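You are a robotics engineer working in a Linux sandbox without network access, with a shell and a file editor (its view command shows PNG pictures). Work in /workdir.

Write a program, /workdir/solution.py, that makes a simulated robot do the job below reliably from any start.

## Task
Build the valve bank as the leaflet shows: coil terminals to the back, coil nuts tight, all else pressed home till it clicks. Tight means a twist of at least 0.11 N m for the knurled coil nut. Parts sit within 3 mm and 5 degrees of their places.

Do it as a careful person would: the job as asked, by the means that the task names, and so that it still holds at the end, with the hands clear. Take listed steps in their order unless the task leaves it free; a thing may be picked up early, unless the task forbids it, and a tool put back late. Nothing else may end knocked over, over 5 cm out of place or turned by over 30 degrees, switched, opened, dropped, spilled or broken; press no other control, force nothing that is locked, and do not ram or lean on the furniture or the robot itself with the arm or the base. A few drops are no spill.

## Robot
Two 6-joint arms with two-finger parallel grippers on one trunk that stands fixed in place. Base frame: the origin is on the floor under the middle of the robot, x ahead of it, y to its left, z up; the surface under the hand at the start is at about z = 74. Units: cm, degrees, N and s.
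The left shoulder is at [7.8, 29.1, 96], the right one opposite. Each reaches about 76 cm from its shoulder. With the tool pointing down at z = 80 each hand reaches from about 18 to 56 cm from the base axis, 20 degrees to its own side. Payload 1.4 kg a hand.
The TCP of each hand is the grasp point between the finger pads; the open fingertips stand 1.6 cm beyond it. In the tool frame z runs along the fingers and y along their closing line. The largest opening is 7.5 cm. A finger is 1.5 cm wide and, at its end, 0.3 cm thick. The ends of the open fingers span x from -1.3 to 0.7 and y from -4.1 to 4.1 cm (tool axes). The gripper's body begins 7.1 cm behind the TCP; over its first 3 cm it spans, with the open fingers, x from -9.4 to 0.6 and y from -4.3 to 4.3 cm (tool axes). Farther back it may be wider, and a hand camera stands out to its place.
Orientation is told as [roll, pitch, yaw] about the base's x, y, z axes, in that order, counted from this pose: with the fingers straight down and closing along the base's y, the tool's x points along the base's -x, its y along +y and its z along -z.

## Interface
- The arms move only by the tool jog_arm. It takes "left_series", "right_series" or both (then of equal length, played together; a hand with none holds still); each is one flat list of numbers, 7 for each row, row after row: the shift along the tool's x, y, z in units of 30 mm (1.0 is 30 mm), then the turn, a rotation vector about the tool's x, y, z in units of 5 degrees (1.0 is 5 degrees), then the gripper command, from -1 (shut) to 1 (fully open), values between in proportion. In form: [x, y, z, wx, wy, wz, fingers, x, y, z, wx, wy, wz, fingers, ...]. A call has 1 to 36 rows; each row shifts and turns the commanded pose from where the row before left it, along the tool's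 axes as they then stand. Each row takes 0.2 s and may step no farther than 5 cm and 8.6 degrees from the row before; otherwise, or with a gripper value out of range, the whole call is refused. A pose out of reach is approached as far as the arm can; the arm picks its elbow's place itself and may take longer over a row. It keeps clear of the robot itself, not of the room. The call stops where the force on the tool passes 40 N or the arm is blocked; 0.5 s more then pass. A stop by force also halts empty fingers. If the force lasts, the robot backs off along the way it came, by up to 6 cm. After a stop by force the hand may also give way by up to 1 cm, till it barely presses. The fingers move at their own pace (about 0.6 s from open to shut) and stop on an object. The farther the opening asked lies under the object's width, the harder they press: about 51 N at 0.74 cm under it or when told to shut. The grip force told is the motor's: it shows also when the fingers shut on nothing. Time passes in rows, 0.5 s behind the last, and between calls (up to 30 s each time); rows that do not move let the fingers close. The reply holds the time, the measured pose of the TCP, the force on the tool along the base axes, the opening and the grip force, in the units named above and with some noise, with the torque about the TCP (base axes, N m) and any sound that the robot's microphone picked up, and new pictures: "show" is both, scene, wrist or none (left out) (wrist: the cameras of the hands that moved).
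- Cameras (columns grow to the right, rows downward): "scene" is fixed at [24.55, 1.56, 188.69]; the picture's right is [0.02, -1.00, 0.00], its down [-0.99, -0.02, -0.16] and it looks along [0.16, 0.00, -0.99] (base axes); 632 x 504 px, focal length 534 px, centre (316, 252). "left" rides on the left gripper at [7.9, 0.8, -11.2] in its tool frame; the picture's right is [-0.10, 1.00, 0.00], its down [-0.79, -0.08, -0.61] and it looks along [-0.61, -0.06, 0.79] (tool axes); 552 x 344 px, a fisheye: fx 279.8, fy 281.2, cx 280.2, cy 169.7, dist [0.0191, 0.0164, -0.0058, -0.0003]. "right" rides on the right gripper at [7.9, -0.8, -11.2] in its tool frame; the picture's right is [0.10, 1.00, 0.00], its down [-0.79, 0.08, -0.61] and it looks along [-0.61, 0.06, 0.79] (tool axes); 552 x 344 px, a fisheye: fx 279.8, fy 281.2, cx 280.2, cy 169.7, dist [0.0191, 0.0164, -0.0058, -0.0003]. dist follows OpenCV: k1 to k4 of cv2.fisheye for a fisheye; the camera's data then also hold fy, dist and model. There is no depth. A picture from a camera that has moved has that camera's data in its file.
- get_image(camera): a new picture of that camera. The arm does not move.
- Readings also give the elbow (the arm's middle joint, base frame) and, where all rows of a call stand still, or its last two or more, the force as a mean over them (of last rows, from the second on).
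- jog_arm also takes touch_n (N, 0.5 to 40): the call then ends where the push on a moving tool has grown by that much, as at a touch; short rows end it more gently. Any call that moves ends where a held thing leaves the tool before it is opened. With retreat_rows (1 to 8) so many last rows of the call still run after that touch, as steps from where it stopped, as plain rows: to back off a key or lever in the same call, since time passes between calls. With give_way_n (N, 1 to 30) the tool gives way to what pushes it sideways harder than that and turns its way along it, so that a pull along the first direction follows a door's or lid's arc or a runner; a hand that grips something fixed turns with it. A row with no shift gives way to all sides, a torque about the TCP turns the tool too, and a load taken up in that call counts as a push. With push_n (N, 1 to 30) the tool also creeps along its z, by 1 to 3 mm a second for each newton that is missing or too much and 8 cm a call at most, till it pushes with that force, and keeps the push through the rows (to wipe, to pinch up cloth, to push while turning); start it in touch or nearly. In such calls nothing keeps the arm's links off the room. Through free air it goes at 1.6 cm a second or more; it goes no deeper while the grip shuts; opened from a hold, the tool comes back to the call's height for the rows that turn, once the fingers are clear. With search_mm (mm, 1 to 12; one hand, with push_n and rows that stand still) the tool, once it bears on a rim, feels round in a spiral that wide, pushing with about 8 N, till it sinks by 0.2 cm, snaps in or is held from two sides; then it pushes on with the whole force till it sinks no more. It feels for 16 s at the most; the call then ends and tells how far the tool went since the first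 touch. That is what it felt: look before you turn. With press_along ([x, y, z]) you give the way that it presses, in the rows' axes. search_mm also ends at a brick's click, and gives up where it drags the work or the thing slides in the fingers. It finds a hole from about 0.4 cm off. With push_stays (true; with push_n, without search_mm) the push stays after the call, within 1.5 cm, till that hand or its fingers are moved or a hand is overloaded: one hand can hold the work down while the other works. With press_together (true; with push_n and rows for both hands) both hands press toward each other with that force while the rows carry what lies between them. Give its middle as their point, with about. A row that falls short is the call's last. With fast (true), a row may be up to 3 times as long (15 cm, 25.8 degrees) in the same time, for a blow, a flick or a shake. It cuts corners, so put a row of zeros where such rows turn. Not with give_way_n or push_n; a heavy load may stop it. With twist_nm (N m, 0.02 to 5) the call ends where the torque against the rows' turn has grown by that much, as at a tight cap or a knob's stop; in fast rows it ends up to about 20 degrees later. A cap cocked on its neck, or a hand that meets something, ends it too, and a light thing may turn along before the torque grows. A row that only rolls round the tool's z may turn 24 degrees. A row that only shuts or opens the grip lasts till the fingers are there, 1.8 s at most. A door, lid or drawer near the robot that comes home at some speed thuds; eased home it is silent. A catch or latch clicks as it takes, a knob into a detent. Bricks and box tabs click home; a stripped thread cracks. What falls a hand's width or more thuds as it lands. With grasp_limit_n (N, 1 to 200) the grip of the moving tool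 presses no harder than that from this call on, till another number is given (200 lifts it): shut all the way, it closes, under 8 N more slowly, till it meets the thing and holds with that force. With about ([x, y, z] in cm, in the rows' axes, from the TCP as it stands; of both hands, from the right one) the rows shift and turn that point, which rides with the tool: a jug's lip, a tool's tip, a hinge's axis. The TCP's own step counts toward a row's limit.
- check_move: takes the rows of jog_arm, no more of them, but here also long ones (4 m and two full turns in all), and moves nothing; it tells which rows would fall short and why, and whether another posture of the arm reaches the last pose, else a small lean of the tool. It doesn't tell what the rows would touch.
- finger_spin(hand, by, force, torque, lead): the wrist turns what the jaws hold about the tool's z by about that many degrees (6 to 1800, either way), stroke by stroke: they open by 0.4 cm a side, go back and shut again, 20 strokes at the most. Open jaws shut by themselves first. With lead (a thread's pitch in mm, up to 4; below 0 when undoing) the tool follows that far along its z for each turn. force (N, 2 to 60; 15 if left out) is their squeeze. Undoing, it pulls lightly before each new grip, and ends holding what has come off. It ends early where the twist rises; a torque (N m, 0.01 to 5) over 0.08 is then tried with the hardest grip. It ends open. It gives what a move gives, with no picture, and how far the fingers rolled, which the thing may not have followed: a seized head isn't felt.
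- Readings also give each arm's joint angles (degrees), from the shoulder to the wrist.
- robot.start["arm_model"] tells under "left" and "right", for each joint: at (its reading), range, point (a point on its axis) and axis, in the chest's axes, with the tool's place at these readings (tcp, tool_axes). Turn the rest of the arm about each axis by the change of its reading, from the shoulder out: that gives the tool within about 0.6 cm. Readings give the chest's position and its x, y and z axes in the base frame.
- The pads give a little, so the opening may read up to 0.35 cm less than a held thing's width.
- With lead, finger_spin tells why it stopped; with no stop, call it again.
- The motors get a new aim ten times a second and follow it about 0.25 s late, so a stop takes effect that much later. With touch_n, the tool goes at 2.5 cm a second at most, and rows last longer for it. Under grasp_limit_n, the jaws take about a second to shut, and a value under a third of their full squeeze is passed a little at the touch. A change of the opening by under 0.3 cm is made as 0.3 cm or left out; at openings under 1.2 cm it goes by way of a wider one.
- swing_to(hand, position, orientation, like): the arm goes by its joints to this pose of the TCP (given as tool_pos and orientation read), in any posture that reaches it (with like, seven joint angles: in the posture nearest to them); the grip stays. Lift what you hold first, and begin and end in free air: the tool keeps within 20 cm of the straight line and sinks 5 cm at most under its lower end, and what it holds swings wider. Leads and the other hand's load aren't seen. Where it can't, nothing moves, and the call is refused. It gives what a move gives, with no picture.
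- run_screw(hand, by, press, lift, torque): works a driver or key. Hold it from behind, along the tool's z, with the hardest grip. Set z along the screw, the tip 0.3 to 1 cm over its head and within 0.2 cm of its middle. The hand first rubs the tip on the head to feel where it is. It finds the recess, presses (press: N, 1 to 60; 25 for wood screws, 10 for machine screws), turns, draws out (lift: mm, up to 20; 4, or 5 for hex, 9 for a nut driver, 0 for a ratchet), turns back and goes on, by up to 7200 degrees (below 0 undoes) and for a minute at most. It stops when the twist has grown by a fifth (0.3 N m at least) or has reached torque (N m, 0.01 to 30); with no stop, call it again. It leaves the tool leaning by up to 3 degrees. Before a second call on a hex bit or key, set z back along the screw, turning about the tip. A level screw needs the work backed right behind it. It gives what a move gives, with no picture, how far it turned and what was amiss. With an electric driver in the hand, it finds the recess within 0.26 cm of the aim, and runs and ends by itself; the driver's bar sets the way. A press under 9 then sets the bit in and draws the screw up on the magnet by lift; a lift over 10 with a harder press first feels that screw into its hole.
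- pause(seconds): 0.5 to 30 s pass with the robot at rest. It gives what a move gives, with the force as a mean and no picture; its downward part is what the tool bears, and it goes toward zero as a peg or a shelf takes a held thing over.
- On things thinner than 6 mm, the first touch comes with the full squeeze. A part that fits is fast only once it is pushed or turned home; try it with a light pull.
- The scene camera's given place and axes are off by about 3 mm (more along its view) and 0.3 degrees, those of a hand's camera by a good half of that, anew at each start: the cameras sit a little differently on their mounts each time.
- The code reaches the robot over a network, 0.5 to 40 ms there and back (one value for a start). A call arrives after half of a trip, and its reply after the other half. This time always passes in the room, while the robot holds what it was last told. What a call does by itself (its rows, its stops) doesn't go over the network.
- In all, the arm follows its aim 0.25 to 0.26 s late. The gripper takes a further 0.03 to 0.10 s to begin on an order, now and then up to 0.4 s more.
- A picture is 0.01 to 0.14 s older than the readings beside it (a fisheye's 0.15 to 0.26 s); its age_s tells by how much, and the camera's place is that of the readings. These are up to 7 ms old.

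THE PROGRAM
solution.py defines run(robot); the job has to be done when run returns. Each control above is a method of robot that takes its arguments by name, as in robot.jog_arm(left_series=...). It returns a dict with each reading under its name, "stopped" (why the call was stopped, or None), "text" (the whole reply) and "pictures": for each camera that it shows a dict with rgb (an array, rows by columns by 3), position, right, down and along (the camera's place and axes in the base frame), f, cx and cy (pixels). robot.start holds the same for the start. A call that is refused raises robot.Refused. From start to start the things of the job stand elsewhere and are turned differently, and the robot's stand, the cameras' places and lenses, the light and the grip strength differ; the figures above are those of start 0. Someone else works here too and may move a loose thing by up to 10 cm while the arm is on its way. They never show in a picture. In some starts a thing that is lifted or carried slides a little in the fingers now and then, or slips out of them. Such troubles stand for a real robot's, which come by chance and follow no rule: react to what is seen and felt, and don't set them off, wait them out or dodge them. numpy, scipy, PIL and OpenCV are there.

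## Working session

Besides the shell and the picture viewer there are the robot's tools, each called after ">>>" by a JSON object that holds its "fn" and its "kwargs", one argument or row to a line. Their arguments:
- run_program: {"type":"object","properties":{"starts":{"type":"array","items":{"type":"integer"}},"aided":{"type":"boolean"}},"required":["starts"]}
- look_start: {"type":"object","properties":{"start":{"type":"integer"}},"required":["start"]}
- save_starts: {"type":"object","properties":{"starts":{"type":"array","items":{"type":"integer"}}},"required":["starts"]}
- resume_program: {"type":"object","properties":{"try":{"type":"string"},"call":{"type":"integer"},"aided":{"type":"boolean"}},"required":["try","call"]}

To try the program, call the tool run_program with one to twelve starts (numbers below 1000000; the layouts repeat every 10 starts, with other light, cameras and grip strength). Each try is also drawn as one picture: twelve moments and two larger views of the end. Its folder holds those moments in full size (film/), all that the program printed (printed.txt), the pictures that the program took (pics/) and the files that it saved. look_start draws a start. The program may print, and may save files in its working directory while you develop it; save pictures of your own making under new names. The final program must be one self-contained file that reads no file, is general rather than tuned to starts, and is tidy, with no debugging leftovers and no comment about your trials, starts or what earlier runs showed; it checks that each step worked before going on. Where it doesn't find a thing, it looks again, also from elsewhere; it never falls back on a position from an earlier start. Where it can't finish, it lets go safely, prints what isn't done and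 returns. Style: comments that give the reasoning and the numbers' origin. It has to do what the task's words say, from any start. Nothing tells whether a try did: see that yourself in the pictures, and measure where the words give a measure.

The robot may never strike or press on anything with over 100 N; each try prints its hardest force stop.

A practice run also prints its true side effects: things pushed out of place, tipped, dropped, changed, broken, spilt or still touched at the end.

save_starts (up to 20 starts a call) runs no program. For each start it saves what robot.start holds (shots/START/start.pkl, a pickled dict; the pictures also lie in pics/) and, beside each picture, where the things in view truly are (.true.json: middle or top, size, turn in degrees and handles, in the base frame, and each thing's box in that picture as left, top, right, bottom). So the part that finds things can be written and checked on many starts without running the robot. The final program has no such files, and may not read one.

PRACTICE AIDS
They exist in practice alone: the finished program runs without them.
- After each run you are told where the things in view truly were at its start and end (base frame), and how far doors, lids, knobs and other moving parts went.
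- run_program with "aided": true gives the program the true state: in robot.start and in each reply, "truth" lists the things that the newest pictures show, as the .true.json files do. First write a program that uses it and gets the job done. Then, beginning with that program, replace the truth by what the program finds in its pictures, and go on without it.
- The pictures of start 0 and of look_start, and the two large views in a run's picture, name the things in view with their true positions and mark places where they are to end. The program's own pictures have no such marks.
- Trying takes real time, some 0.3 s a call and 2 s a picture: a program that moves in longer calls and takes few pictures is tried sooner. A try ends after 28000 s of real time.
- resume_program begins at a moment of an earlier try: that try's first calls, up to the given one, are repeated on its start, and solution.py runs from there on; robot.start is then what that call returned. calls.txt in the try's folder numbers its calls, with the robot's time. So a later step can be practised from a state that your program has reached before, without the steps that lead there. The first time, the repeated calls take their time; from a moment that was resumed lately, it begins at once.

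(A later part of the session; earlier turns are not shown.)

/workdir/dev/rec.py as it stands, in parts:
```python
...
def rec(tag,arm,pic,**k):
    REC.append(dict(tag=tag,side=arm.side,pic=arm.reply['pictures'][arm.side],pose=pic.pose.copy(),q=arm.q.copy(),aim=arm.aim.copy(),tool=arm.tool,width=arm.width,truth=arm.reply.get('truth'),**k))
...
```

```bash
cd /workdir; ls; ls src dev runs; cat src/a_head.py src/c_see.py src/e_arm.py
```

```text
dev
pics
runs
shots
solution.py
src
start0
v
dev:
base0.py
cal003.pkl
cal003b.pkl
cam.py
dims.py
e1.py
e2.py
e3.py
eng.py
kin.py
mans.pkl
masks.pkl
md.pkl
md2.pkl
models.py
mont.py
rec.py
t1.py
t2.py
t3.py
t4.py
t5.py
t6.py
t7.py

runs:
002_start0
003_start0
004_start0

src:
a_head.py
c_see.py
e_arm.py
"""Builds the valve bank of the leaflet with two soft arms and their hand cameras."""
import itertools

import cv2
import numpy as np
from scipy import ndimage
from scipy.spatial import ConvexHull
from scipy.spatial.transform import Rotation

TABLE = 74.0                      # cm, the bench top (task sheet)
EX, EY, EZ = np.eye(3)


# ---------------------------------------------------------------- poses
# A pose is a 4 x 4 matrix in cm; angles are in degrees. Most helpers take stacks of them.

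def turn(vector):
    vector = np.asarray(vector, float)
    flat = Rotation.from_rotvec(np.radians(vector.reshape(-1, 3))).as_matrix()
    return flat.reshape(vector.shape[:-1] + (3, 3))


def turn_of(matrix):
    return np.degrees(Rotation.from_matrix(matrix[..., :3, :3]).as_rotvec())


def pose(rotation=np.eye(3), place=(0, 0, 0)):
    rotation, place = np.asarray(rotation, float), np.asarray(place, float)
    out = np.zeros(np.broadcast_shapes(rotation.shape[:-2], place.shape[:-1]) + (4, 4))
    out[..., :3, :3], out[..., :3, 3], out[..., 3, 3] = rotation, place, 1
    return out


def shift(*xyz):
    return pose(place=xyz[0] if len(xyz) == 1 else xyz)


def spin(axis, angle):
    return pose(turn(np.multiply.outer(angle, axis)))


def inverse(m):
    back = np.swapaxes(m[..., :3, :3], -1, -2)
    return pose(back, -(back @ m[..., :3, 3:])[..., 0])


def carry(m, points):
    """Points of a pose's own frame, in the outer frame."""
    points = np.asarray(points, float)
    return points @ np.swapaxes(m[..., :3, :3], -1, -2) + (m[..., None, :3, 3] if m.ndim > 2 else m[:3, 3])


def gap(a, b):
    """Shift and turn, in the outer axes, that lead from pose a to pose b."""
    return np.r_[b[:3, 3] - a[:3, 3], turn_of(b[:3, :3] @ a[:3, :3].T)]


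def moved(m, step):
    """The pose after such a shift and turn."""
    return pose(turn(step[3:]) @ m[:3, :3], m[:3, 3] + step[:3])


def unit(v):
    return v / np.maximum(np.linalg.norm(v, axis=-1, keepdims=True), 1e-9)


def norm(v):
    return np.linalg.norm(v, axis=-1)


class Snag(Exception):
    """A step did not work out; the caller looks again and tries anew."""


# ---------------------------------------------------------------- pictures

class Picture:
    """A picture and its camera (pinhole or fisheye)."""

    def __init__(self, data, camera=None):
        self.rgb = data["rgb"]
        axes = Rotation.from_matrix(np.column_stack([data["right"], data["down"], data["along"]]))
        self.pose = pose(axes.as_matrix(), data["position"]) if camera is None else camera
        self.focal = np.array([data["f"], data.get("fy", data["f"])])
        self.centre = np.array([data["cx"], data["cy"]]) - 0.5
        self.bend = np.array(data["dist"]) if data.get("model") == "fisheye" else None
        self.blurred = {}

    def stretch(self, angle):
        return 1 + angle ** 2 * np.polyval(self.bend[::-1], angle ** 2)

    def pixels(self, points):
        """Pixels of points in the camera's frame."""
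        if self.bend is None:
            return points[..., :2] / points[..., 2:] * self.focal + self.centre
        angle = np.arctan2(norm(points[..., :2]), points[..., 2])[..., None]
        return unit(points[..., :2]) * angle * self.stretch(angle) * self.focal + self.centre

    def project(self, points):
        return self.pixels(carry(inverse(self.pose), points))

    def rays(self, pixels):
        """Directions of pixels in the camera's frame."""
        flat = (np.asarray(pixels, float) - self.centre) / self.focal
        if self.bend is None:
            return unit(np.concatenate([flat, np.ones_like(flat[..., :1])], axis=-1))
        angle = radius = norm(flat)[..., None]
        for _ in range(4):
            angle = radius / self.stretch(angle)
        return np.concatenate([unit(flat) * np.sin(angle), np.cos(angle)], axis=-1)

    def on_level(self, pixels, z):
        way = self.rays(pixels) @ self.pose[:3, :3].T
        return self.pose[:3, 3] + way * (z - self.pose[2, 3]) / way[..., 2:]

    def smooth(self, sigma):
        if sigma not in self.blurred:
            self.blurred[sigma] = cv2.GaussianBlur(self.rgb.astype(np.float32), (0, 0), sigma)
        return self.blurred[sigma]


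def sample(image, pixels):
    """Interpolated values of an image at an array of pixels."""
    flat = pixels.reshape(-1, 2).astype(np.float32)
    grid = np.resize(flat, (len(flat) // 512 + 1, 512, 2))
    out = cv2.remap(image, grid[..., 0], grid[..., 1], cv2.INTER_LINEAR, borderMode=cv2.BORDER_REPLICATE)
    return out.reshape((-1,) + image.shape[2:])[:len(flat)].reshape(pixels.shape[:-1] + image.shape[2:])


# ---------------------------------------------------------------- the arms
# Link lengths, from robot.start["arm_model"]: the shoulder is 2 cm off the first joint's axis,
# then come the upper arm, the cranked forearm, the wrist link and the TCP, 4.41 cm off the roll axis.
SHOULDER, UPPER, FORE, WRIST = 2.0, 26.4, np.array([24.5, 6.0]), 7.4
TCP = pose([[0, 0, 1], [0, 1, 0], [-1, 0, 0]], [16.63, 0, -4.41])
DOWN = pose(np.diag([-1.0, 1.0, -1.0]))             # the tool pose that reads [0, 0, 0]
JOINTS = [0, 1, 3, 4, 5, 6]                         # the third of the seven readings is a dummy
# Degrees by which each joint stops short of its aim (friction), and its droop, as the readings show them.
STICK = np.array([0.30, 1.55, 1.05, 0.75, 0.85, 0.95])
DROOP = np.array([0.0, 0.1, 0.5, -0.2, 0.1, 0.0])
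# Share of that lag by which a link trails its own motor, as the hand camera shows it.
GIVE = np.array([0.50, 0.06, 0.05, 0.18, 0.25, 0.52])
PARK = np.array([95.0, -5.0, 105.0, 75.0, 0.0, 0.0])   # pointing sideways, out of the scene camera's way


class Arm:
    """One arm: kinematics, moves that allow for friction, and a running estimate of its true pose.

    Joint angles are kept with the signs of the right arm and with the wrist's 90 degrees taken off.
    """

    def __init__(self, robot, side):
        self.robot, self.side = robot, side
        model, chest = robot.start["arm_model"][side], np.array(robot.start["chest position"])
        mirror = np.sign(model["axis"][0][2])
        self.signs = np.array([mirror, 1, 1, 1, -mirror, mirror])
        self.zero = np.array([0, 0, 0, 0, 90.0, 0])
        self.limits = np.sort((np.array(model["range"])[JOINTS].T - self.zero) * self.signs, axis=0)
        self.base = chest + [model["point"][0][0], model["point"][0][1], model["point"][1][2]]
        self.outward = np.sign(self.base[1])
        self.grip, self.held, self.q = 1.0, None, None
        # Unknowns of the true pose and their spread: 6 joint offsets, sag of three joints, GIVE's error,
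        # the shoulder's place, the camera's mount, and a remainder that holds only near the last look.
        self.spread = np.r_[1.0, 1.0, 1.5, 2.0, 1.5, 3.0, [0.08, 0.15, 0.5], [0.15, 0.04, 0.04, 0.1, 0.15, 0.15],
                            [0.6] * 3, [0.15] * 3, [0.2] * 3, [0.12] * 3, [0.25] * 3]
        self.errors, self.doubt = np.zeros(len(self.spread)), np.diag(self.spread ** 2)
        self.note(robot.start)
        self.aim = self.q.copy()
        self.aim_pose = self.read.copy()
        self.mount = inverse(self.read) @ Picture(robot.start["pictures"][side]).pose

    def frames(self, q):
        """Poses of the six joints and of the TCP."""
        q = np.asarray(q, float)
        out = [shift(self.base) @ spin(EZ, q[..., 0])]
        for link, axis, angle in (((SHOULDER, 0, 0), EY, q[..., 1]), ((0, 0, UPPER), EY, q[..., 2] - 90),
                                  ((FORE[0], 0, FORE[1]), EY, q[..., 3]), ((WRIST, 0, 0), EZ, q[..., 4]),
                                  ((0, 0, 0), EX, q[..., 5])):
            out.append(out[-1] @ pose(turn(np.multiply.outer(angle, axis)), link))
        return out + [out[-1] @ TCP]

    def forward(self, q):
        return self.frames(q)[-1]

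    def jacobian(self, q):
        """cm and degrees at the TCP for each degree of each joint."""
        frames = np.array(self.frames(q))
        axes = frames[np.arange(6), :3, [2, 1, 1, 1, 2, 0]]
        return np.vstack([np.radians(np.cross(axes, frames[6, :3, 3] - frames[:6, :3, 3])).T, axes.T])

    def solve(self, tool):
        """Joint angles (elbow up) for TCP poses; NaN where the arm is too short."""
        hand = tool @ inverse(TCP)
        wrist = hand[..., :3, 3] - self.base
        q1 = np.degrees(np.arctan2(wrist[..., 1], wrist[..., 0]))
        r = turn(np.multiply.outer(-q1, EZ)) @ hand[..., :3, :3]
        pitch = np.arctan2(-r[..., 2, 0], r[..., 0, 0])
        q5 = np.degrees(np.arcsin(np.clip(r[..., 1, 0], -1, 1)))
        q6 = np.degrees(np.arctan2(-r[..., 1, 2], r[..., 1, 1]))
        out = norm(wrist[..., :2]) - SHOULDER - WRIST * np.cos(pitch)
        up = wrist[..., 2] + WRIST * np.sin(pitch)
        fore, crank = norm(FORE), np.arctan2(FORE[0], FORE[1])
        cosine = (out ** 2 + up ** 2 - UPPER ** 2 - fore ** 2) / (2 * UPPER * fore)
        bend = np.arccos(np.where(np.abs(cosine) < 1, cosine, np.nan))
        q2 = np.degrees(np.arctan2(out, up) - np.arctan2(fore * np.sin(bend), UPPER + fore * np.cos(bend)))
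        q3 = np.degrees(bend - crank) + 90
        return np.stack([q1, q2, q3, np.degrees(pitch) - q2 - q3 + 90, q5, q6], axis=-1)

    def room(self, q):
        """Degrees left to the nearest joint limit; the elbow's is where it is nearly straight."""
        low = np.maximum(self.limits[0], [-125, -30, 20, -88, -70, -118])
        high = np.minimum(self.limits[1], [125, 118, 150, 88, 70, 118])
        return np.nan_to_num(np.minimum(q - low, high - q), nan=-99).min(axis=-1)

    # -- the true pose

    def bias(self, q, errors):
        """What the links' angles have beyond the readings; the sag grows with each joint's lever."""
        reach = np.radians(np.cumsum(q[..., 1:4], axis=-1))
        lever = np.stack([9 * np.sin(reach[..., 0]) + 5 * np.sin(reach[..., 1]), 5 * np.sin(reach[..., 1]),
                          np.sin(reach[..., 2])], axis=-1)
        out = np.broadcast_to(errors[:6], q.shape).copy()
        out[..., 1:4] += (errors[6:9] + [0.06, 0.1, 0.5]) * lever
        return out

    def true_pose(self, q, lag=0.0, errors=None):
        e = self.errors if errors is None else errors
        tool = self.forward(q + self.bias(q, e) + (GIVE + e[9:15]) * np.clip(lag, -1.6, 1.6))
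        return pose(turn(e[27:30]) @ tool[..., :3, :3], tool[..., :3, 3] + e[15:18] + e[24:27])

    def lens(self, errors=None):
        """The camera in the tool's frame."""
        return moved(self.mount, (self.errors if errors is None else errors)[18:24])

    @property
    def tool(self):
        return self.true_pose(self.q, self.q - self.aim)

    def joints_for(self, tool):
        """The readings at which the tool truly has this pose."""
        e = self.errors
        links = self.solve(pose(turn(-e[27:30]) @ tool[..., :3, :3], tool[..., :3, 3] - e[15:18] - e[24:27]))
        return links - self.bias(links - self.bias(links, e), e)

    def learn(self, seen, weight):
        """Kalman update from a camera pose that a picture gave; weight is its inverse covariance."""
        def camera(e):
            return self.true_pose(self.q, self.q - self.aim, e) @ self.lens(e)
        e, noise = self.errors, np.linalg.inv(weight + 1e-4 * np.eye(6))
        for _ in range(2):
            now = camera(e)
            slope = np.array([gap(now, camera(e + 1e-3 * d)) for d in np.eye(len(e))]).T / 1e-3
            gain = self.doubt @ slope.T @ np.linalg.inv(slope @ self.doubt @ slope.T + noise)
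            e = self.errors + gain @ (gap(now, seen) + slope @ (e - self.errors))
        self.errors, self.doubt = e, self.doubt - gain @ slope @ self.doubt

    def note(self, reply):
        """Takes in a reply's readings."""
        self.reply, side = reply, self.side
        self.width = reply[side + "_grip_width"]
        rotation = Rotation.from_euler("xyz", reply[side + "_orientation"], degrees=True).as_matrix()
        self.read = pose(rotation, reply[side + "_tool_pos"]) @ DOWN
        q = (np.array(reply[side + "_joint angles"])[JOINTS] - self.zero) * self.signs
        # The joints are told to 0.1 degree only; the pose, told to 0.1 mm, refines them.
        slope, trust = self.jacobian(q), np.diag([9.0, 9, 9, 1, 1, 1])
        q = q + np.linalg.solve(slope.T @ trust @ slope + np.eye(6), slope.T @ trust @ gap(self.forward(q), self.read))
        if self.q is not None:
            # The remainder fades over some 20 degrees of joint travel.
            keep = np.ones(len(self.errors))
            keep[24:] = np.exp(-norm(q - self.q) / 20)
            self.errors = self.errors * keep
            self.doubt = self.doubt * np.outer(keep, keep) + np.diag(self.spread ** 2 * (1 - keep ** 2))
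        self.q = q

    # -- moving

    def send(self, aims, grip=None, rest=0, **options):
        """Plays joint aims as rows, then rest rows that stand still."""
        self.grip = self.grip if grip is None else grip
        rows, poses = [], [self.aim_pose]
        for tool in list(self.forward(np.array(aims))) if len(aims) else []:
            step = inverse(poses[-1]) @ tool
            rows.append(np.r_[step[:3, 3] / 3, turn_of(step) / 5, self.grip])
            poses.append(tool)
        rows += [np.r_[np.zeros(6), self.grip]] * rest
        poses += poses[-1:] * rest
        for first in range(0, len(rows), 36):
            series = [round(float(v), 5) for row in rows[first:first + 36] for v in row]
            self.note(self.robot.jog_arm(**{self.side + "_series": series}, **options))
            text = self.reply["text"]
            if self.reply["stopped"] or "commanded pose is now" in text or "out of reach" in text:
                self.aim, self.aim_pose = self.q.copy(), self.read.copy()
                break
            self.aim_pose = poses[min(first + 36, len(rows))]
            self.aim = self.solve(self.aim_pose)
        return self.reply

    def follow(self, path, speed=4.0, **options):
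        """Runs through joint postures, leading each joint by its friction. speed is in cm a row."""
        aims, q, lead = [], self.q, self.aim - self.q
        for goal in path:
            probe = self.forward(np.linspace(q, goal, 7))
            length = 6 * max(norm(np.diff(probe[:, :3, 3], axis=0)).max() / speed,
                             norm(turn_of(inverse(probe[:-1]) @ probe[1:])).max() / min(2 * speed, 7.0))
            count = max(1, int(np.ceil(length)))
            # A joint that hardly has to move is left as it is.
            lead = np.where(np.abs(goal - q) > 0.15, STICK * np.sign(goal - q) - DROOP, lead)
            aims += list(np.linspace(q, goal, count + 1)[1:] + lead)
            q = goal
        return self.send(self.paced(aims), **options)

    def paced(self, aims):
        """The aims within the joints' ranges and split into steps that a row may take."""
        out = [self.aim]
        for aim in np.clip(aims, np.maximum(self.limits[0] + 0.5, [-180, -90, 16, -90, -90, -180]), self.limits[1] - 0.5):
            step = gap(*self.forward(np.array([out[-1], aim])))
            count = int(max(norm(step[:3]) / 4.7, norm(step[3:]) / 8.1)) + 1
            out += list(np.linspace(out[-1], aim, count + 1)[1:])
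        return out[1:]

    def line(self, goal, step=1.0):
        """Joint postures along the straight line to a true TCP pose."""
        start = self.true_pose(self.q)
        way = gap(start, goal)
        count = int(max(norm(way[:3]) / step, norm(way[3:]) / (8 * step))) + 1
        path = self.joints_for(np.array([moved(start, way * k / count) for k in range(1, count + 1)]))
        if self.room(path).min() < -3:
            raise Snag("out of reach")
        return path

    def settle(self, goal, within=0.06, tries=6):
        """Creeps up on a true TCP pose: the joints stick, so each try adds what is still missing."""
        for _ in range(tries):
            miss = gap(self.tool, goal)
            if norm(miss[:3]) < within and norm(miss[3:]) < 12 * within:
                break
            slope, trust = self.jacobian(self.q), np.diag([1, 1, 1, 0.01, 0.01, 0.01])
            step = np.linalg.solve(slope.T @ trust @ slope + 2e-3 * np.eye(6), slope.T @ trust @ miss)
            loaded = (self.aim - self.q + DROOP) * np.sign(step)
            slack = np.maximum(0.7 * STICK - loaded, 0) * (np.abs(step) > [0.05, 0.12, 0.15, 0.15, 0.12, 0.3])
            self.send(self.paced([self.aim + step + slack * np.sign(step)]), rest=1)
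        return gap(self.tool, goal)

    def fingers(self, width, **options):
        """Opens to a width in cm, or shuts for 0."""
        return self.send([], grip=float(np.clip(width / 3.75 - 1, -1, 1)), rest=4, **options)

    def look(self):
        """A picture at rest, with the best estimate of the camera's pose."""
        self.send([], rest=2, show="wrist")
        if self.side not in self.reply["pictures"]:
            self.note(self.robot.get_image(camera=self.side))
        return Picture(self.reply["pictures"][self.side], self.tool @ self.lens())
```

```bash
cd /workdir; cat dev/eng.py dev/cam.py dev/models.py dev/dims.py dev/mont.py; head -c 2500 runs/004_start0/printed.txt
```

```text
import numpy as np, cv2
from scipy.spatial.transform import Rotation as Rot
from cam import Cam
COL=dict(table=(140,165,190),black=(48,48,50),hole=(20,20,22),grey=(88,90,94),alu=(215,220,224),white=(232,232,228),
 steel=(150,152,155),brass=(185,150,60),blue=(45,90,200),green=(45,140,70),yellow=(228,182,40),orange=(228,105,48),red=(195,40,42),cream=(210,210,200))
def LOGC(c): return np.log(np.asarray(c,np.float32)+25)
def T(R=None,p=(0,0,0)):
    M=np.eye(4); M[:3,3]=p
    if R is not None: M[:3,:3]=R
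    return M
def inv(M): return T(M[:3,:3].T,-M[:3,:3].T@M[:3,3])
def app(M,P): return np.asarray(P,float)@M[:3,:3].T+M[:3,3]
def rv(v): return Rot.from_rotvec(np.radians(v)).as_matrix()
def lg(R): return np.degrees(Rot.from_matrix(R).as_rotvec())
def box(x,y,z,c): return ('box',x[0],y[0],z[0],x[1],y[1],z[1],c)
def cyl(x,y,r,z,c): return ('cyl',x-r,y-r,z[0],x+r,y+r,z[1],c)
class Solid:
    def __init__(s,prims):
        s.prims=prims
        s.lo=np.array([p[1:4] for p in prims],float); s.hi=np.array([p[4:7] for p in prims],float)
        s.round=np.array([p[0]=='cyl' for p in prims]); s.col=np.array([COL[p[7]] for p in prims],float)
        s.mid=(s.lo+s.hi)/2; s.rad=(s.hi-s.lo)[:,0]/2
    def cast(s,o,D):
        """first hit: distance, primitive, face (0 x,1 y,2 z,3 mantle)"""
        D=np.where(np.abs(D)<1e-9,1e-9,D)
        a=(s.lo-o)/D[:,None]; b=(s.hi-o)/D[:,None]
        near=np.minimum(a,b); far=np.maximum(a,b)
        r=s.round
        if r.any():
            w=o[:2]-s.mid[r,:2]; A=(D[:,:2]**2).sum(1)[:,None]; B=D[:,:2]@w.T; C=(w*w).sum(1)-s.rad[r]**2
            disc=B*B-A*C; root=np.sqrt(np.maximum(disc,0))
            near[:,r,0]=np.where(disc>0,(-B-root)/A,np.inf); far[:,r,0]=(-B+root)/A
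            near[:,r,1]=-np.inf; far[:,r,1]=np.inf
        tn=near.max(2); tn[(tn>far.min(2))|(tn<0)]=np.inf
        k=tn.argmin(1); i=np.arange(len(D)); t=tn[i,k]
        return t,np.where(np.isfinite(t),k,-1),near[i,k].argmax(1)
    def outline(s,eye,step):
        P=[];D=[]
        def line(a,b):
            L=np.linalg.norm(b-a)
            if L<0.12: return
            n=max(1,int(L/step)); P.append(a+(b-a)*((np.arange(n)+.5)/n)[:,None]); D.append(np.tile((b-a)/L,(n,1)))
        for lo,hi,m,r,rd in zip(s.lo,s.hi,s.mid,s.rad,s.round):
            flat=hi[2]-lo[2]<0.05
            if rd:
                n=max(8,int(2*np.pi*r/step)); a=(np.arange(n)+.5)*2*np.pi/n; c,sn=np.cos(a),np.sin(a)
                for z in (hi[2],) if flat else (lo[2],hi[2]):
                    P.append(np.column_stack([m[0]+r*c,m[1]+r*sn,0*a+z])); D.append(np.column_stack([-sn,c,0*a]))
                w=eye[:2]-m[:2]; d=np.linalg.norm(w)
                for sg in (1,-1):
                    a=np.arctan2(w[1],w[0])+sg*np.arccos(min(1,r/max(d,1e-6))); xy=m[:2]+r*np.array([np.cos(a),np.sin(a)])
                    line(np.r_[xy,lo[2]],np.r_[xy,hi[2]])
            else:
                for ax in range(3):
                    u,v=[k for k in range(3) if k!=ax]
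                    for cu in (lo[u],hi[u]) if hi[u]-lo[u]>0.05 else (hi[u] if eye[u]>m[u] else lo[u],):
                        for cv in (lo[v],hi[v]) if hi[v]-lo[v]>0.05 else (hi[v] if eye[v]>m[v] else lo[v],):
                            a=lo.copy();a[u]=cu;a[v]=cv;b=a.copy();b[ax]=hi[ax];line(a,b)
        return np.vstack(P),np.vstack(D)
def edges(cam,solid,M,px=5.0,mask=None,bg='table',step=None):
    """M: part->camera. visible edge samples"""
    eye=inv(M)[:3,3]; dist=np.linalg.norm(np.clip(eye,solid.lo.min(0),solid.hi.max(0))-eye)
    step=step or px*dist/cam.f[0]
    P,D=solid.outline(eye,step); idx=np.arange(len(P))
    X=app(M,P); uv=cam.pix(X); h,w=cam.rgb.shape[:2]
    ok=(uv[:,0]>4)&(uv[:,0]<w-5)&(uv[:,1]>4)&(uv[:,1]<h-5)&(X[:,2]>1)
    if mask is not None: ok[ok]=~mask[np.rint(uv[ok,1]).astype(int),np.rint(uv[ok,0]).astype(int)]
    P,D,uv,idx=P[ok],D[ok],uv[ok],idx[ok]
    V=P-eye; L=np.linalg.norm(V,axis=1); V/=L[:,None]
    t,_,_=solid.cast(eye,V); ok=t>L-0.06
    P,D,uv,V,L,idx=P[ok],D[ok],uv[ok],V[ok],L[ok],idx[ok]
    tg=cam.pix(app(M,P+0.01*D))-uv; n=np.column_stack([-tg[:,1],tg[:,0]]); n/=np.maximum(np.linalg.norm(n,axis=1),1e-9)[:,None]
    side=[solid.cast(eye,cam.local_ray(uv+k*n)@M[:3,:3]) for k in (-1.3,1.3)]
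    cols=[np.where(k[:,None]>=0,solid.col[k],COL[bg]) for _,k,_ in side]
    d=LOGC(cols[1])-LOGC(cols[0]); mag=np.linalg.norm(d,axis=1)
    (t0,k0,f0),(t1,k1,f1)=side
    crease=(f0!=f1)|(np.abs(np.minimum(t0,999)-np.minimum(t1,999))>0.5)
    ok=((mag>0.05)|crease)&((k0>=0)|(k1>=0))
    return dict(P=P[ok],n=n[ok],uv=uv[ok],d=d[ok],idx=idx[ok],k=np.column_stack([k0,k1])[ok],step=step,eye=eye)
def profile(cam,E,reach,blur):
    if not hasattr(cam,'cache'): cam.cache={}
    if blur not in cam.cache: cam.cache[blur]=cv2.GaussianBlur(cam.rgb.astype(np.float32),(0,0),blur)
    s=np.arange(-reach-1,reach+1.01,0.5); tg=np.column_stack([-E['n'][:,1],E['n'][:,0]])
    acc=0
    for o in (-1,0,1):
        uv=((E['uv']+o*tg)[:,None]+s[:,None]*E['n'][:,None]).astype(np.float32)
        acc=acc+cv2.remap(cam.cache[blur],uv[...,0],uv[...,1],cv2.INTER_LINEAR,borderMode=cv2.BORDER_REPLICATE)/3
    g=(acc[:,4:]-acc[:,:-4])/((acc[:,4:]+acc[:,:-4]).mean(1,keepdims=True)/2+25)
    mag=np.linalg.norm(E['d'],axis=1); u=E['d']/np.maximum(mag,1e-6)[:,None]
    resp=np.where((mag>0.45)[:,None],np.einsum('nsc,nc->ns',g,u),np.linalg.norm(g,axis=2)*0.7)
    return s[2:-2],resp
def measure(cam,E,reach,blur=0.6):
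    s,r=profile(cam,E,reach,blur)
    peak=(r[:,1:-1]>=r[:,:-2])&(r[:,1:-1]>r[:,2:])
    val=np.where(peak,np.sqrt(np.maximum(r[:,1:-1],0))*np.exp(-0.5*(s[1:-1]/reach)**2*1.5),0)
    j=val.argmax(1)+1; i=np.arange(len(j)); a,b,c=r[i,j-1],r[i,j],r[i,j+1]
    off=s[j]+0.25*(a-c)/np.minimum(a-2*b+c,-1e-6)
    w=np.where(val.max(1)>0,np.clip((b-0.04)/0.25,0,1),0)
    return np.where(w>0,off,0),w
def nudge(M,d,c):
    """M moved by d (cm, deg) in part frame about c"""
    R=rv(d[3:]); return M@T(R,d[:3]+c-R@c)
def fit(cam,solid,M,sig=(1,1,1,5,5,5),reaches=(8,5,3,2),mask=None,centre=None,px=5):
    c=(solid.lo.min(0)+solid.hi.max(0))/2 if centre is None else centre
    M0=M; x=np.zeros(6); W0=np.diag(1/np.asarray(sig,float)**2)
    for reach in reaches:
        E=edges(cam,solid,M,px,mask)
        if len(E['P'])<8: return M,0,E
        off,w=measure(cam,E,reach); tgt=E['uv']+off[:,None]*E['n']
        for it in range(6):
            r=((cam.pix(app(M,E['P']))-tgt)*E['n']).sum(1)
            Jm=np.column_stack([((cam.pix(app(nudge(M0,x+1e-3*e,c),E['P']))-tgt)*E['n']).sum(1)-r for e in np.eye(6)])/1e-3
            sc=max(0.6,reach/2*0.7**it); ww=w/(1+(r/sc)**2)**2/1.0
            x=x-np.linalg.solve(Jm.T@(Jm*ww[:,None])+W0,Jm.T@(ww*r)+W0@x); M=nudge(M0,x,c)
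    r=((cam.pix(app(M,E['P']))-tgt)*E['n']).sum(1); E.update(r=r,w=w,tgt=tgt,ww=ww,J=Jm)
    return M,float(np.mean(w*(np.abs(r)<1))),E
def draw(cam,Es,s=3,crop=True,pad=20):
    im=cv2.resize(np.ascontiguousarray(cam.rgb[...,::-1]),None,fx=s,fy=s,interpolation=cv2.INTER_CUBIC)
    for E,M in Es:
        uv=cam.pix(app(M,E['P']))
        good=(np.abs(E['r'])<1)&(E['w']>0.3) if 'r' in E else np.ones(len(uv),bool)
        for p,g in zip(uv,good): cv2.circle(im,tuple(np.rint((p+.5)*s-.5).astype(int)),1,(0,255,0) if g else (255,0,255),-1)
    if crop:
        uv=np.vstack([E['uv'] for E,_ in Es]); a=np.maximum(uv.min(0)-pad,0).astype(int)*s; b=(uv.max(0)+pad).astype(int)*s
        im=im[a[1]:b[1],a[0]:b[0]]
    return im[::-1,::-1] if cam.k is not None else im
def camT(cam): return T(cam.R,cam.p)
def shift_search(cam,solid,M,rng,mask=None,px=6):
    """best shift in the part's xy plane"""
    E=edges(cam,solid,M,px,mask)
    if len(E['P'])<8: return M,0
    im=cv2.GaussianBlur(LOGC(cam.rgb),(0,0),1.5); gx=cv2.Sobel(im,-1,1,0)/8; gy=cv2.Sobel(im,-1,0,1)/8
    mag=np.linalg.norm(E['d'],axis=1); k=mag>0.45; u=(E['d'][k]/mag[k,None]); P=E['P'][k]; n=E['n'][k]
    best=(-1e9,)
    g=np.arange(-rng,rng+.01,0.12); S=np.stack(np.meshgrid(g,g,[0.]),-1).reshape(-1,3)
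    for yaw in (-3,-1.5,0,1.5,3):
        Q=P@rv([0,0,yaw]).T
        uv=cam.pix(app(M,Q[None]+S[:,None])).astype(np.float32)
        r=sum((cv2.remap(G,uv[...,0],uv[...,1],cv2.INTER_LINEAR)*u).sum(2)*n[:,a] for a,G in enumerate((gx,gy)))
        sc=np.clip(r,-0.1,0.15).mean(1); j=sc.argmax()
        if sc[j]>best[0]: best=(sc[j],T(rv([0,0,yaw]),S[j]))
    return M@best[1],best[0]
import numpy as np, cv2
class Cam:
    def __init__(s,pic):
        s.rgb=pic['rgb']; s.p=np.array(pic['position'],float)
        M=np.column_stack([pic['right'],pic['down'],pic['along']]); u,_,v=np.linalg.svd(M); s.R=u@v
        s.f=np.array([pic['f'],pic.get('fy',pic['f'])]); s.c=np.array([pic['cx'],pic['cy']],float)
        s.k=np.array(pic['dist']) if pic.get('model')=='fisheye' else None
    def pix(s,X):
        if s.k is None: return X[...,:2]/X[...,2:]*s.f+s.c-0.5
        r=np.hypot(X[...,0],X[...,1]); t=np.arctan2(r,X[...,2]); t2=t*t; k=s.k
        td=t*(1+t2*(k[0]+t2*(k[1]+t2*(k[2]+t2*k[3]))))
        return X[...,:2]*(td/np.maximum(r,1e-9))[...,None]*s.f+s.c-0.5
    def proj(s,P): return s.pix((np.asarray(P,float)-s.p)@s.R)
    def local_ray(s,uv):
        m=(np.asarray(uv,float)+0.5-s.c)/s.f
        if s.k is None: d=np.concatenate([m,np.ones_like(m[...,:1])],-1); return d/np.linalg.norm(d,axis=-1,keepdims=True)
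        td=np.linalg.norm(m,axis=-1); t=td.copy(); k=s.k
        for _ in range(8):
            t2=t*t; t=td/(1+t2*(k[0]+t2*(k[1]+t2*(k[2]+t2*k[3]))))
        return np.concatenate([m*(np.sin(t)/np.maximum(td,1e-9))[...,None],np.cos(t)[...,None]],-1)
    def ray(s,uv): return s.local_ray(uv)@s.R.T
    def onz(s,uv,z):
        d=s.ray(uv); return s.p+d*((z-s.p[2])/d[...,2:])
    def sample(s,P,img=None):
        uv=s.proj(P).astype(np.float32)
        return cv2.remap(s.rgb if img is None else img,uv[...,0],uv[...,1],cv2.INTER_LINEAR)
from eng import *
MD=dict(pitch=4.8,top=3.0,wx=4.5,ly=12.35,ey=17.5,ex=4.6,etop=3.02,py=19.4,px=4.7,pz=0.4,ry=14.9,rx=2.4,rr=0.85,rh=0.45,hp=1.0,hr=0.37,
  fx=-2.2,fr=0.42,fh=0.7,bx=2.2,br=0.28,bh=0.7,lw=1.4,ld=0.6,lh=1.6,sx=3.4,sy=18.4,sr=0.4,sh=0.3,x0=0.0)
def manifold(d=MD):
    g=type('o',(),d); P=[box((g.x0-g.wx,g.x0+g.wx),(-g.ly,g.ly),(g.pz,g.top),'alu'),box((g.x0-g.px,g.x0+g.px),(-g.py,g.py),(0,g.pz),'black')]
    for s in (1,-1):
        P.append(box((g.x0-g.ex,g.x0+g.ex),sorted((s*g.ly,s*g.ey)),(g.pz,g.etop),'grey'))
        for t in (1,-1):
            P+=[cyl(t*g.rx,s*g.ry,g.rr,(g.etop,g.etop+.01),'brass'),cyl(t*g.rx,s*g.ry,g.rh,(g.etop,g.etop+.02),'hole'),cyl(g.x0+t*g.sx,s*g.sy,g.sr,(g.pz,g.pz+g.sh),'alu')]
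    for i,c in enumerate(('blue','green','yellow','orange','black')):
        y=(2-i)*g.pitch
        P+=[cyl(k*g.hp,y,g.hr,(g.top,g.top+.01),'black') for k in (-1,0,1)]
        P+=[cyl(g.fx,y,g.fr,(g.top,g.top+g.fh),'steel'),cyl(g.bx,y,g.br,(g.top,g.top+g.bh),'steel')]
        P+=[box((g.x0-g.wx-.01,g.x0-g.wx+g.ld),(y-g.lw,y+g.lw),(g.top-g.lh,g.top+.01),c)]
    return Solid(P)
from eng import *
def fitdims(views,build,d,fixed=(),reaches=(8,6,4,3,2,2),prior=0.5,px=6,sig=(1,1,1,5,5,5)):
    """views: list of [cam,M,mask]"""
    d=dict(d); keys=[k for k in d if k not in fixed]
    for reach in reaches:
        S=build(d); Sp=[build({**d,k:d[k]+1e-5}) for k in keys]; c=(S.lo.min(0)+S.hi.max(0))/2
        H=np.eye(len(keys))/prior**2; g=np.zeros(len(keys)); back=[]; qs=[]
        for v in views:
            cam,M,mask=v
            E=edges(cam,S,M,px,mask)
            if len(E['P'])<8: back.append(None); continue
            off,w=measure(cam,E,reach); r=-off; n0=len(S.outline(E['eye'],E['step'])[0])
            ww=w/(1+(r/(reach/2))**2)**2; qs.append(np.mean(w*(np.abs(r)<1)))
            f=lambda M,P:((cam.pix(app(M,P))-E['uv'])*E['n']).sum(1)
            Jp=np.column_stack([f(nudge(M,1e-3*e,c),E['P']) for e in np.eye(6)])/1e-3
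            cols=[]
            for s in Sp:
                P=s.outline(E['eye'],E['step'])[0]
                cols.append(f(M,P[E['idx']])/1e-5 if len(P)==n0 else 0*r)
            Jd=np.column_stack(cols)
            A=np.linalg.inv(Jp.T@(Jp*ww[:,None])+np.diag(1/np.array(sig,float)**2)); B=Jp.T@(Jd*ww[:,None]); b=Jp.T@(ww*r)
            H+=Jd.T@(Jd*ww[:,None])-B.T@A@B; g+=Jd.T@(ww*r)-B.T@A@b; back.append((A,B,b))
        dx=-np.linalg.solve(H,g)
        for k,x in zip(keys,dx): d[k]=float(d[k]+x)
        for v,bk in zip(views,back):
            if bk: A,B,b=bk; v[1]=nudge(v[1],-A@(b+B@dx),c)
        print(reach,round(np.mean(qs),3),np.abs(dx).max().round(3),flush=True)
    sd=np.sqrt(np.diag(np.linalg.inv(H)))
    print(', '.join(f'{k}={d[k]:.3f}'+(f'(±{s:.2f})' if s>0.02 else '') for k,s in zip(keys,sd)))
    return d
import sys,cv2,numpy as np
def mont(files,out,cols=2,s=1.5,rot=True):
    ims=[]
    for f in files:
        im=cv2.imread(f) if isinstance(f,str) else f
        if rot and im.shape[1]==552: im=im[::-1,::-1]
        im=cv2.resize(im,None,fx=s,fy=s,interpolation=cv2.INTER_CUBIC)
        if isinstance(f,str): cv2.putText(im,f.split('/')[-1][:-4],(4,16),0,0.55,(0,255,255),2)
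        ims.append(im)
    h=max(i.shape[0] for i in ims); w=max(i.shape[1] for i in ims)
    rows=(len(ims)+cols-1)//cols
    M=np.zeros((rows*h,cols*w,3),np.uint8)
    for k,i in enumerate(ims): M[k//cols*h:k//cols*h+i.shape[0],k%cols*w:k%cols*w+i.shape[1]]=i
    cv2.imwrite(out,M)
if __name__=='__main__':
    mont(sys.argv[4:],sys.argv[1],int(sys.argv[2]),float(sys.argv[3]))
left [-26.69   7.98  91.44  80.12  -0.81 -26.  ] [ 0.01 -0.    0.02  0.02  0.05 -0.  ] [ 0.    0.08 -0.14  0.11 -0.    0.01] [[-173.  -88.    2.  -88.  -88. -118.]
 [ 148.  118.  175.   88.   88.  118.]]
[ 94.49  -5.22 104.28  75.22   1.13  -0.45] []
right [-23.81   6.4  101.09  73.65  -0.51 -23.  ] [ 0.   -0.    0.01  0.02  0.05 -0.  ] [-0.    0.06 -0.09  0.09  0.   -0.  ] [[-148.  -88.    2.  -88.  -88. -118.]
 [ 173.  118.  175.   88.   88.  118.]]
[-94.96  -5.76 104.8   75.22  -0.03  -0.33] []
dict_keys(['stopped', 'text', 'taken', 'pictures'])
nip 0 55 [ 0.06  0.04  0.1   0.33 -0.13  0.36] []
nip 60 50 [-0.06 -0.28 -0.15 -0.05  0.41 -0.63] []
nip -60 50 [-0.29  0.19 -0.01  0.14  0.45  0.53] []
nip 100 45 [-0.13  0.   -0.09 -0.19 -0.09 -0.27] []
nip -100 45 [ 0.    0.2   0.01  0.29 -0.05  0.05] []
nip 0 25 [ 0.01  0.02 -0.04 -0.22  0.1   0.39] []
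nip 50 25 [-0.17 -0.18 -0.16 -0.3   0.11 -0.58] []
nip -50 25 [-0.19 -0.02 -0.03 -0.12 -0.36  0.11] []
nip 0 75 [ 0.18 -0.04 -0.12 -0.32 -0.21  0.24] []
stop 0 55 [-0.06  0.13  0.01  0.36  0.18 -0.04] []
stop 60 50 [ 0.02 -0.11  0.06 -0.08 -0.15 -0.36] []
stop -60 50 [-0.04  0.07 -0.02  0.07 -0.2   0.16] []
stop 100 45 [ 0.05  0.01 -0.04 -0.05 -0.1  -0.24] []
stop -100 45 [ 0.1   0.02  0.09  0.25 -0.29  0.49] []
no gauge 0 25
gauge 50 25 [-0.05  0.07 -0.02 -0.16  0.15  0.03] []
gauge -50 25 [ 0.14  0.1  -0.05  0.35  0.11  0.38] []
gauge 0 75 [-0.17 -0.05 -0.06 -0.29 -0.1   0.33] []
nut -20 55 [ 0.22 -0.2   0.09 -0.09 -0.59 -0.31] []
nut 40 50 [-0.   -0.22  0.13 -0.11 -0.14 -0.45] []
nut -80 50 [ 0.09  0.08  0.15  0.04 -0.51  0.45] []
nut 80 45 [ 0.08  0.03  0.14 -0.08 -0.18 -0.07] []
nut -120 45 [ 0.36 -0.07  0.16 -0.33 -0.97  0.4 ] []
nut -20 25 [-0.13  0.12 -0.17  0.22  0.28 -0.28] []
nut 30 25 [ 0.1  -0.07  0.05 -0.63 -0.2  -0.21] []
nut -70 25 [ 0.02  0.03  0.01 -0.11 -0.01  0.12] []
no nut -20 75
no sil -10 55
no sil 50 50
no sil -70 50
no sil 90 45
no sil -110 45
sil -10 25 [ 0.16 -0.16  0.33 -0.2  -0.51 -0.24] []
sil 40 25 [ 0.14  0.03  0.03 -0.1  -0.58 -0.16] []
sil -60 25 [ 0.32 -0.05  0.2   0.34 -0.63  0.32] []
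no sil -10 75
rack 0 55 [-0.02  0.02  0.1  -0.24 -0.07 -0.01] []
rack 60 50 [-0.05 -0.05 -0.   -0.14  0.32 -0.17] []
rack -60 50 [ 0.22  0.25  0.22  0.15 -0.57  0.14] []
rack 100 45 [-0.24 -0.26 -0.26 -0.11  0.42 -0.54] []
rack -100 45 [ 0.29  0.17  0.09  0.   -0.52  0.41] []
rack 0 25 [-0.06  0.05  0.04  0.49  0.11 -0.89] []
rack 50 25 [-0.04 -0.1   0.11  0.08 -0.22 -0.39] []
man 20 15 [ 0.13
```

```bash
cd /workdir; cat dev/rec.py dev/e3.py; python3 -c "
import pickle
R=pickle.load(open('runs/004_start0/rec.pkl','rb'))
from collections import Counter
print(len(R)); 
for i,r in enumerate(R): print(i,r['tag'],r['side'],end=' | ')
print(R[1].keys(), R[1]['pic'].keys())
"; ls runs/004_start0 runs/004_start0/pics | head -30
```

```text
import pickle, time, os, sys
np.set_printoptions(precision=2,suppress=True,linewidth=200)
REC=[]
def rec(tag,arm,pic,**k):
    REC.append(dict(tag=tag,side=arm.side,pic=arm.reply['pictures'][arm.side],pose=pic.pose.copy(),q=arm.q.copy(),aim=arm.aim.copy(),tool=arm.tool,width=arm.width,truth=arm.reply.get('truth'),**k))
def dump(): pickle.dump(REC,open('rec.pkl','wb'))
def extra(reply):
    return [l for l in reply['text'].split('\n') if not l.startswith(('time','left_','right_','chest','left j','right j'))]
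def view(arm,target,az,elev,dist,off=0):
    """tool pose whose camera looks at target from azimuth az (direction of view), elevation"""
    R=spin(EZ,az)@DOWN@spin(EY,elev-55)
    cam=R@arm.mount; d=cam[:3,:3]@unit(np.array([0,-0.25+off,1.]))
    return shift(np.array(target)-d*dist-cam[:3,3])@R
def hop(arm,tool,lift=12):
    q=arm.joints_for(tool)
    if arm.room(q)<1: return False
    def up(q):
        q=q.copy()
        while arm.forward(q)[2,3]<88: q[1]-=2
        return q
    near=np.abs(q-arm.q).max()<12
    arm.follow([q] if near else [up(arm.q),up(q),q],speed=3.0)
    if extra(arm.reply): print(extra(arm.reply))
    m=arm.settle(tool,0.1,3)
    return True
def run(robot):
    A={s:Arm(robot,s) for s in ('left','right')}
    L,R=A['left'],A['right']
    for a in A.values():
        print(a.side,a.q,gap(a.forward(a.q),a.read),a.solve(a.read)-a.q,a.limits)
        a.follow([PARK*[a.outward,1,1,1,1,1]]); print(a.q,extra(a.reply))
    L.errors[:6]=np.array([-0.36,-1.08,1.53,1.99,-0.59,3.61])*L.signs; L.errors[6:9]=[0.05,-0.24,0]; L.errors[15:18]=[.83,-.24,-.44]
    R.errors[:6]=np.array([-0.28,-0.41,-0.03,2.04,-0.86,2.46])*R.signs; R.errors[6:9]=[0.0,-0.02,-.36]; R.errors[15:18]=[.88,-.67,-.51]
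    r=robot.get_image(camera='scene'); print(r.keys()); REC.append(dict(tag='scene',pic=r['pictures']['scene']))
    def shoot(a,name,target,views):
        for az,el,dist in views:
            t=view(a,target,az,el,dist)
            low=min(carry(t,[[0,4,1.6],[0,-4,1.6],[-9.4,4,-7],[-9.4,-4,-7],[9,0,-10]])[:,2])
            if low<(78.6 if name in('man','gauge') else 77.6): t=shift(0,0,(78.6 if name in('man','gauge') else 77.6)-low)@t
            if name=='blue' and low<81: t=shift(0,0,81-max(low,77.6))@t
            if not hop(a,t): print('no',name,az,el); continue
            rec(name,a,a.look()); print(name,az,el,gap(a.tool,t),extra(a.reply))
    V=lambda az:[(az+d,el,dist) for d,el,dist in ((0,55,17),(60,50,17),(-60,50,17),(100,45,17),(-100,45,17),(0,25,19),(50,25,19),(-50,25,19),(0,75,17))]
    shoot(R,'nip',[42.3,-25.6,74.7],V(0))
    shoot(R,'stop',[39,-30.4,74.7],V(0)[:5])
    shoot(R,'gauge',[33.8,-27.3,77],V(0)[5:])
    shoot(R,'nut',[42.9,-46.8,74.7],V(-20))
    shoot(R,'sil',[61.5,-37.5,74.7],V(-10))
    shoot(R,'rack',[52.5,-34.5,76],V(0)[:7])
    shoot(R,'man',[48,-13,77],[(20,15,17),(60,15,17),(0,15,17),(80,20,17),(20,60,16),(100,40,16)])
    for y in (-8,-16,-22):
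        t=shift(62,y,84)@spin(EZ,10)@DOWN@spin(EY,-38)
        if hop(R,t): rec('leaf',R,R.look())
    # fingers
    t=shift(30,-30,86)@DOWN@spin(EY,20); hop(R,t)
    for w in (7.5,5.5,3.5,2.0,0):
        R.fingers(w); rec('fing',R,R.look())
    R.fingers(7.5)
    R.follow([R.q-[0,15,0,0,0,0],PARK*[-1,1,1,1,1,1]])
    shoot(L,'green',[33.7,29.9,75.1],V(0))
    shoot(L,'blue',[48.6,28.3,77],V(0))
    shoot(L,'coil',[54.5,43.7,75.3],V(15))
    shoot(L,'coil2',[45,22.2,75.3],[(-100,45,19),(-110,30,20),(90,45,19)])
    shoot(L,'plate',[43.7,40.4,75],V(15))
    shoot(L,'yellow',[63,2,75],[(-20,25,19),(0,20,19),(-40,30,19)])
    shoot(L,'orange',[72.4,33,75],[(0,20,22),(40,20,22),(-40,20,22)])
    t=shift(26,38,86)@DOWN@spin(EY,20); hop(L,t)
    for w in (7.5,5.5,3.5,2.0,0):
        L.fingers(w); rec('fing',L,L.look())
    dump()
91
runs/004_start0:
calls.txt
film
film.png
pics
printed.txt
rec.pkl
solution.py

runs/004_start0/pics:
000_left.json
000_left.png
000_right.json
000_right.png
000_scene.json
000_scene.png
004_scene.json
004_scene.png
010_right.json
010_right.png
016_right.json
016_right.png
022_right.json
022_right.png
028_right.json
028_right.png
035_right.json
035_right.png
039_right.json
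039_right.pngTraceback (most recent call last):
  File "<string>", line 6, in <module>
    for i,r in enumerate(R): print(i,r['tag'],r['side'],end=' | ')
                                              ~^^^^^^^^
KeyError: 'side'
```

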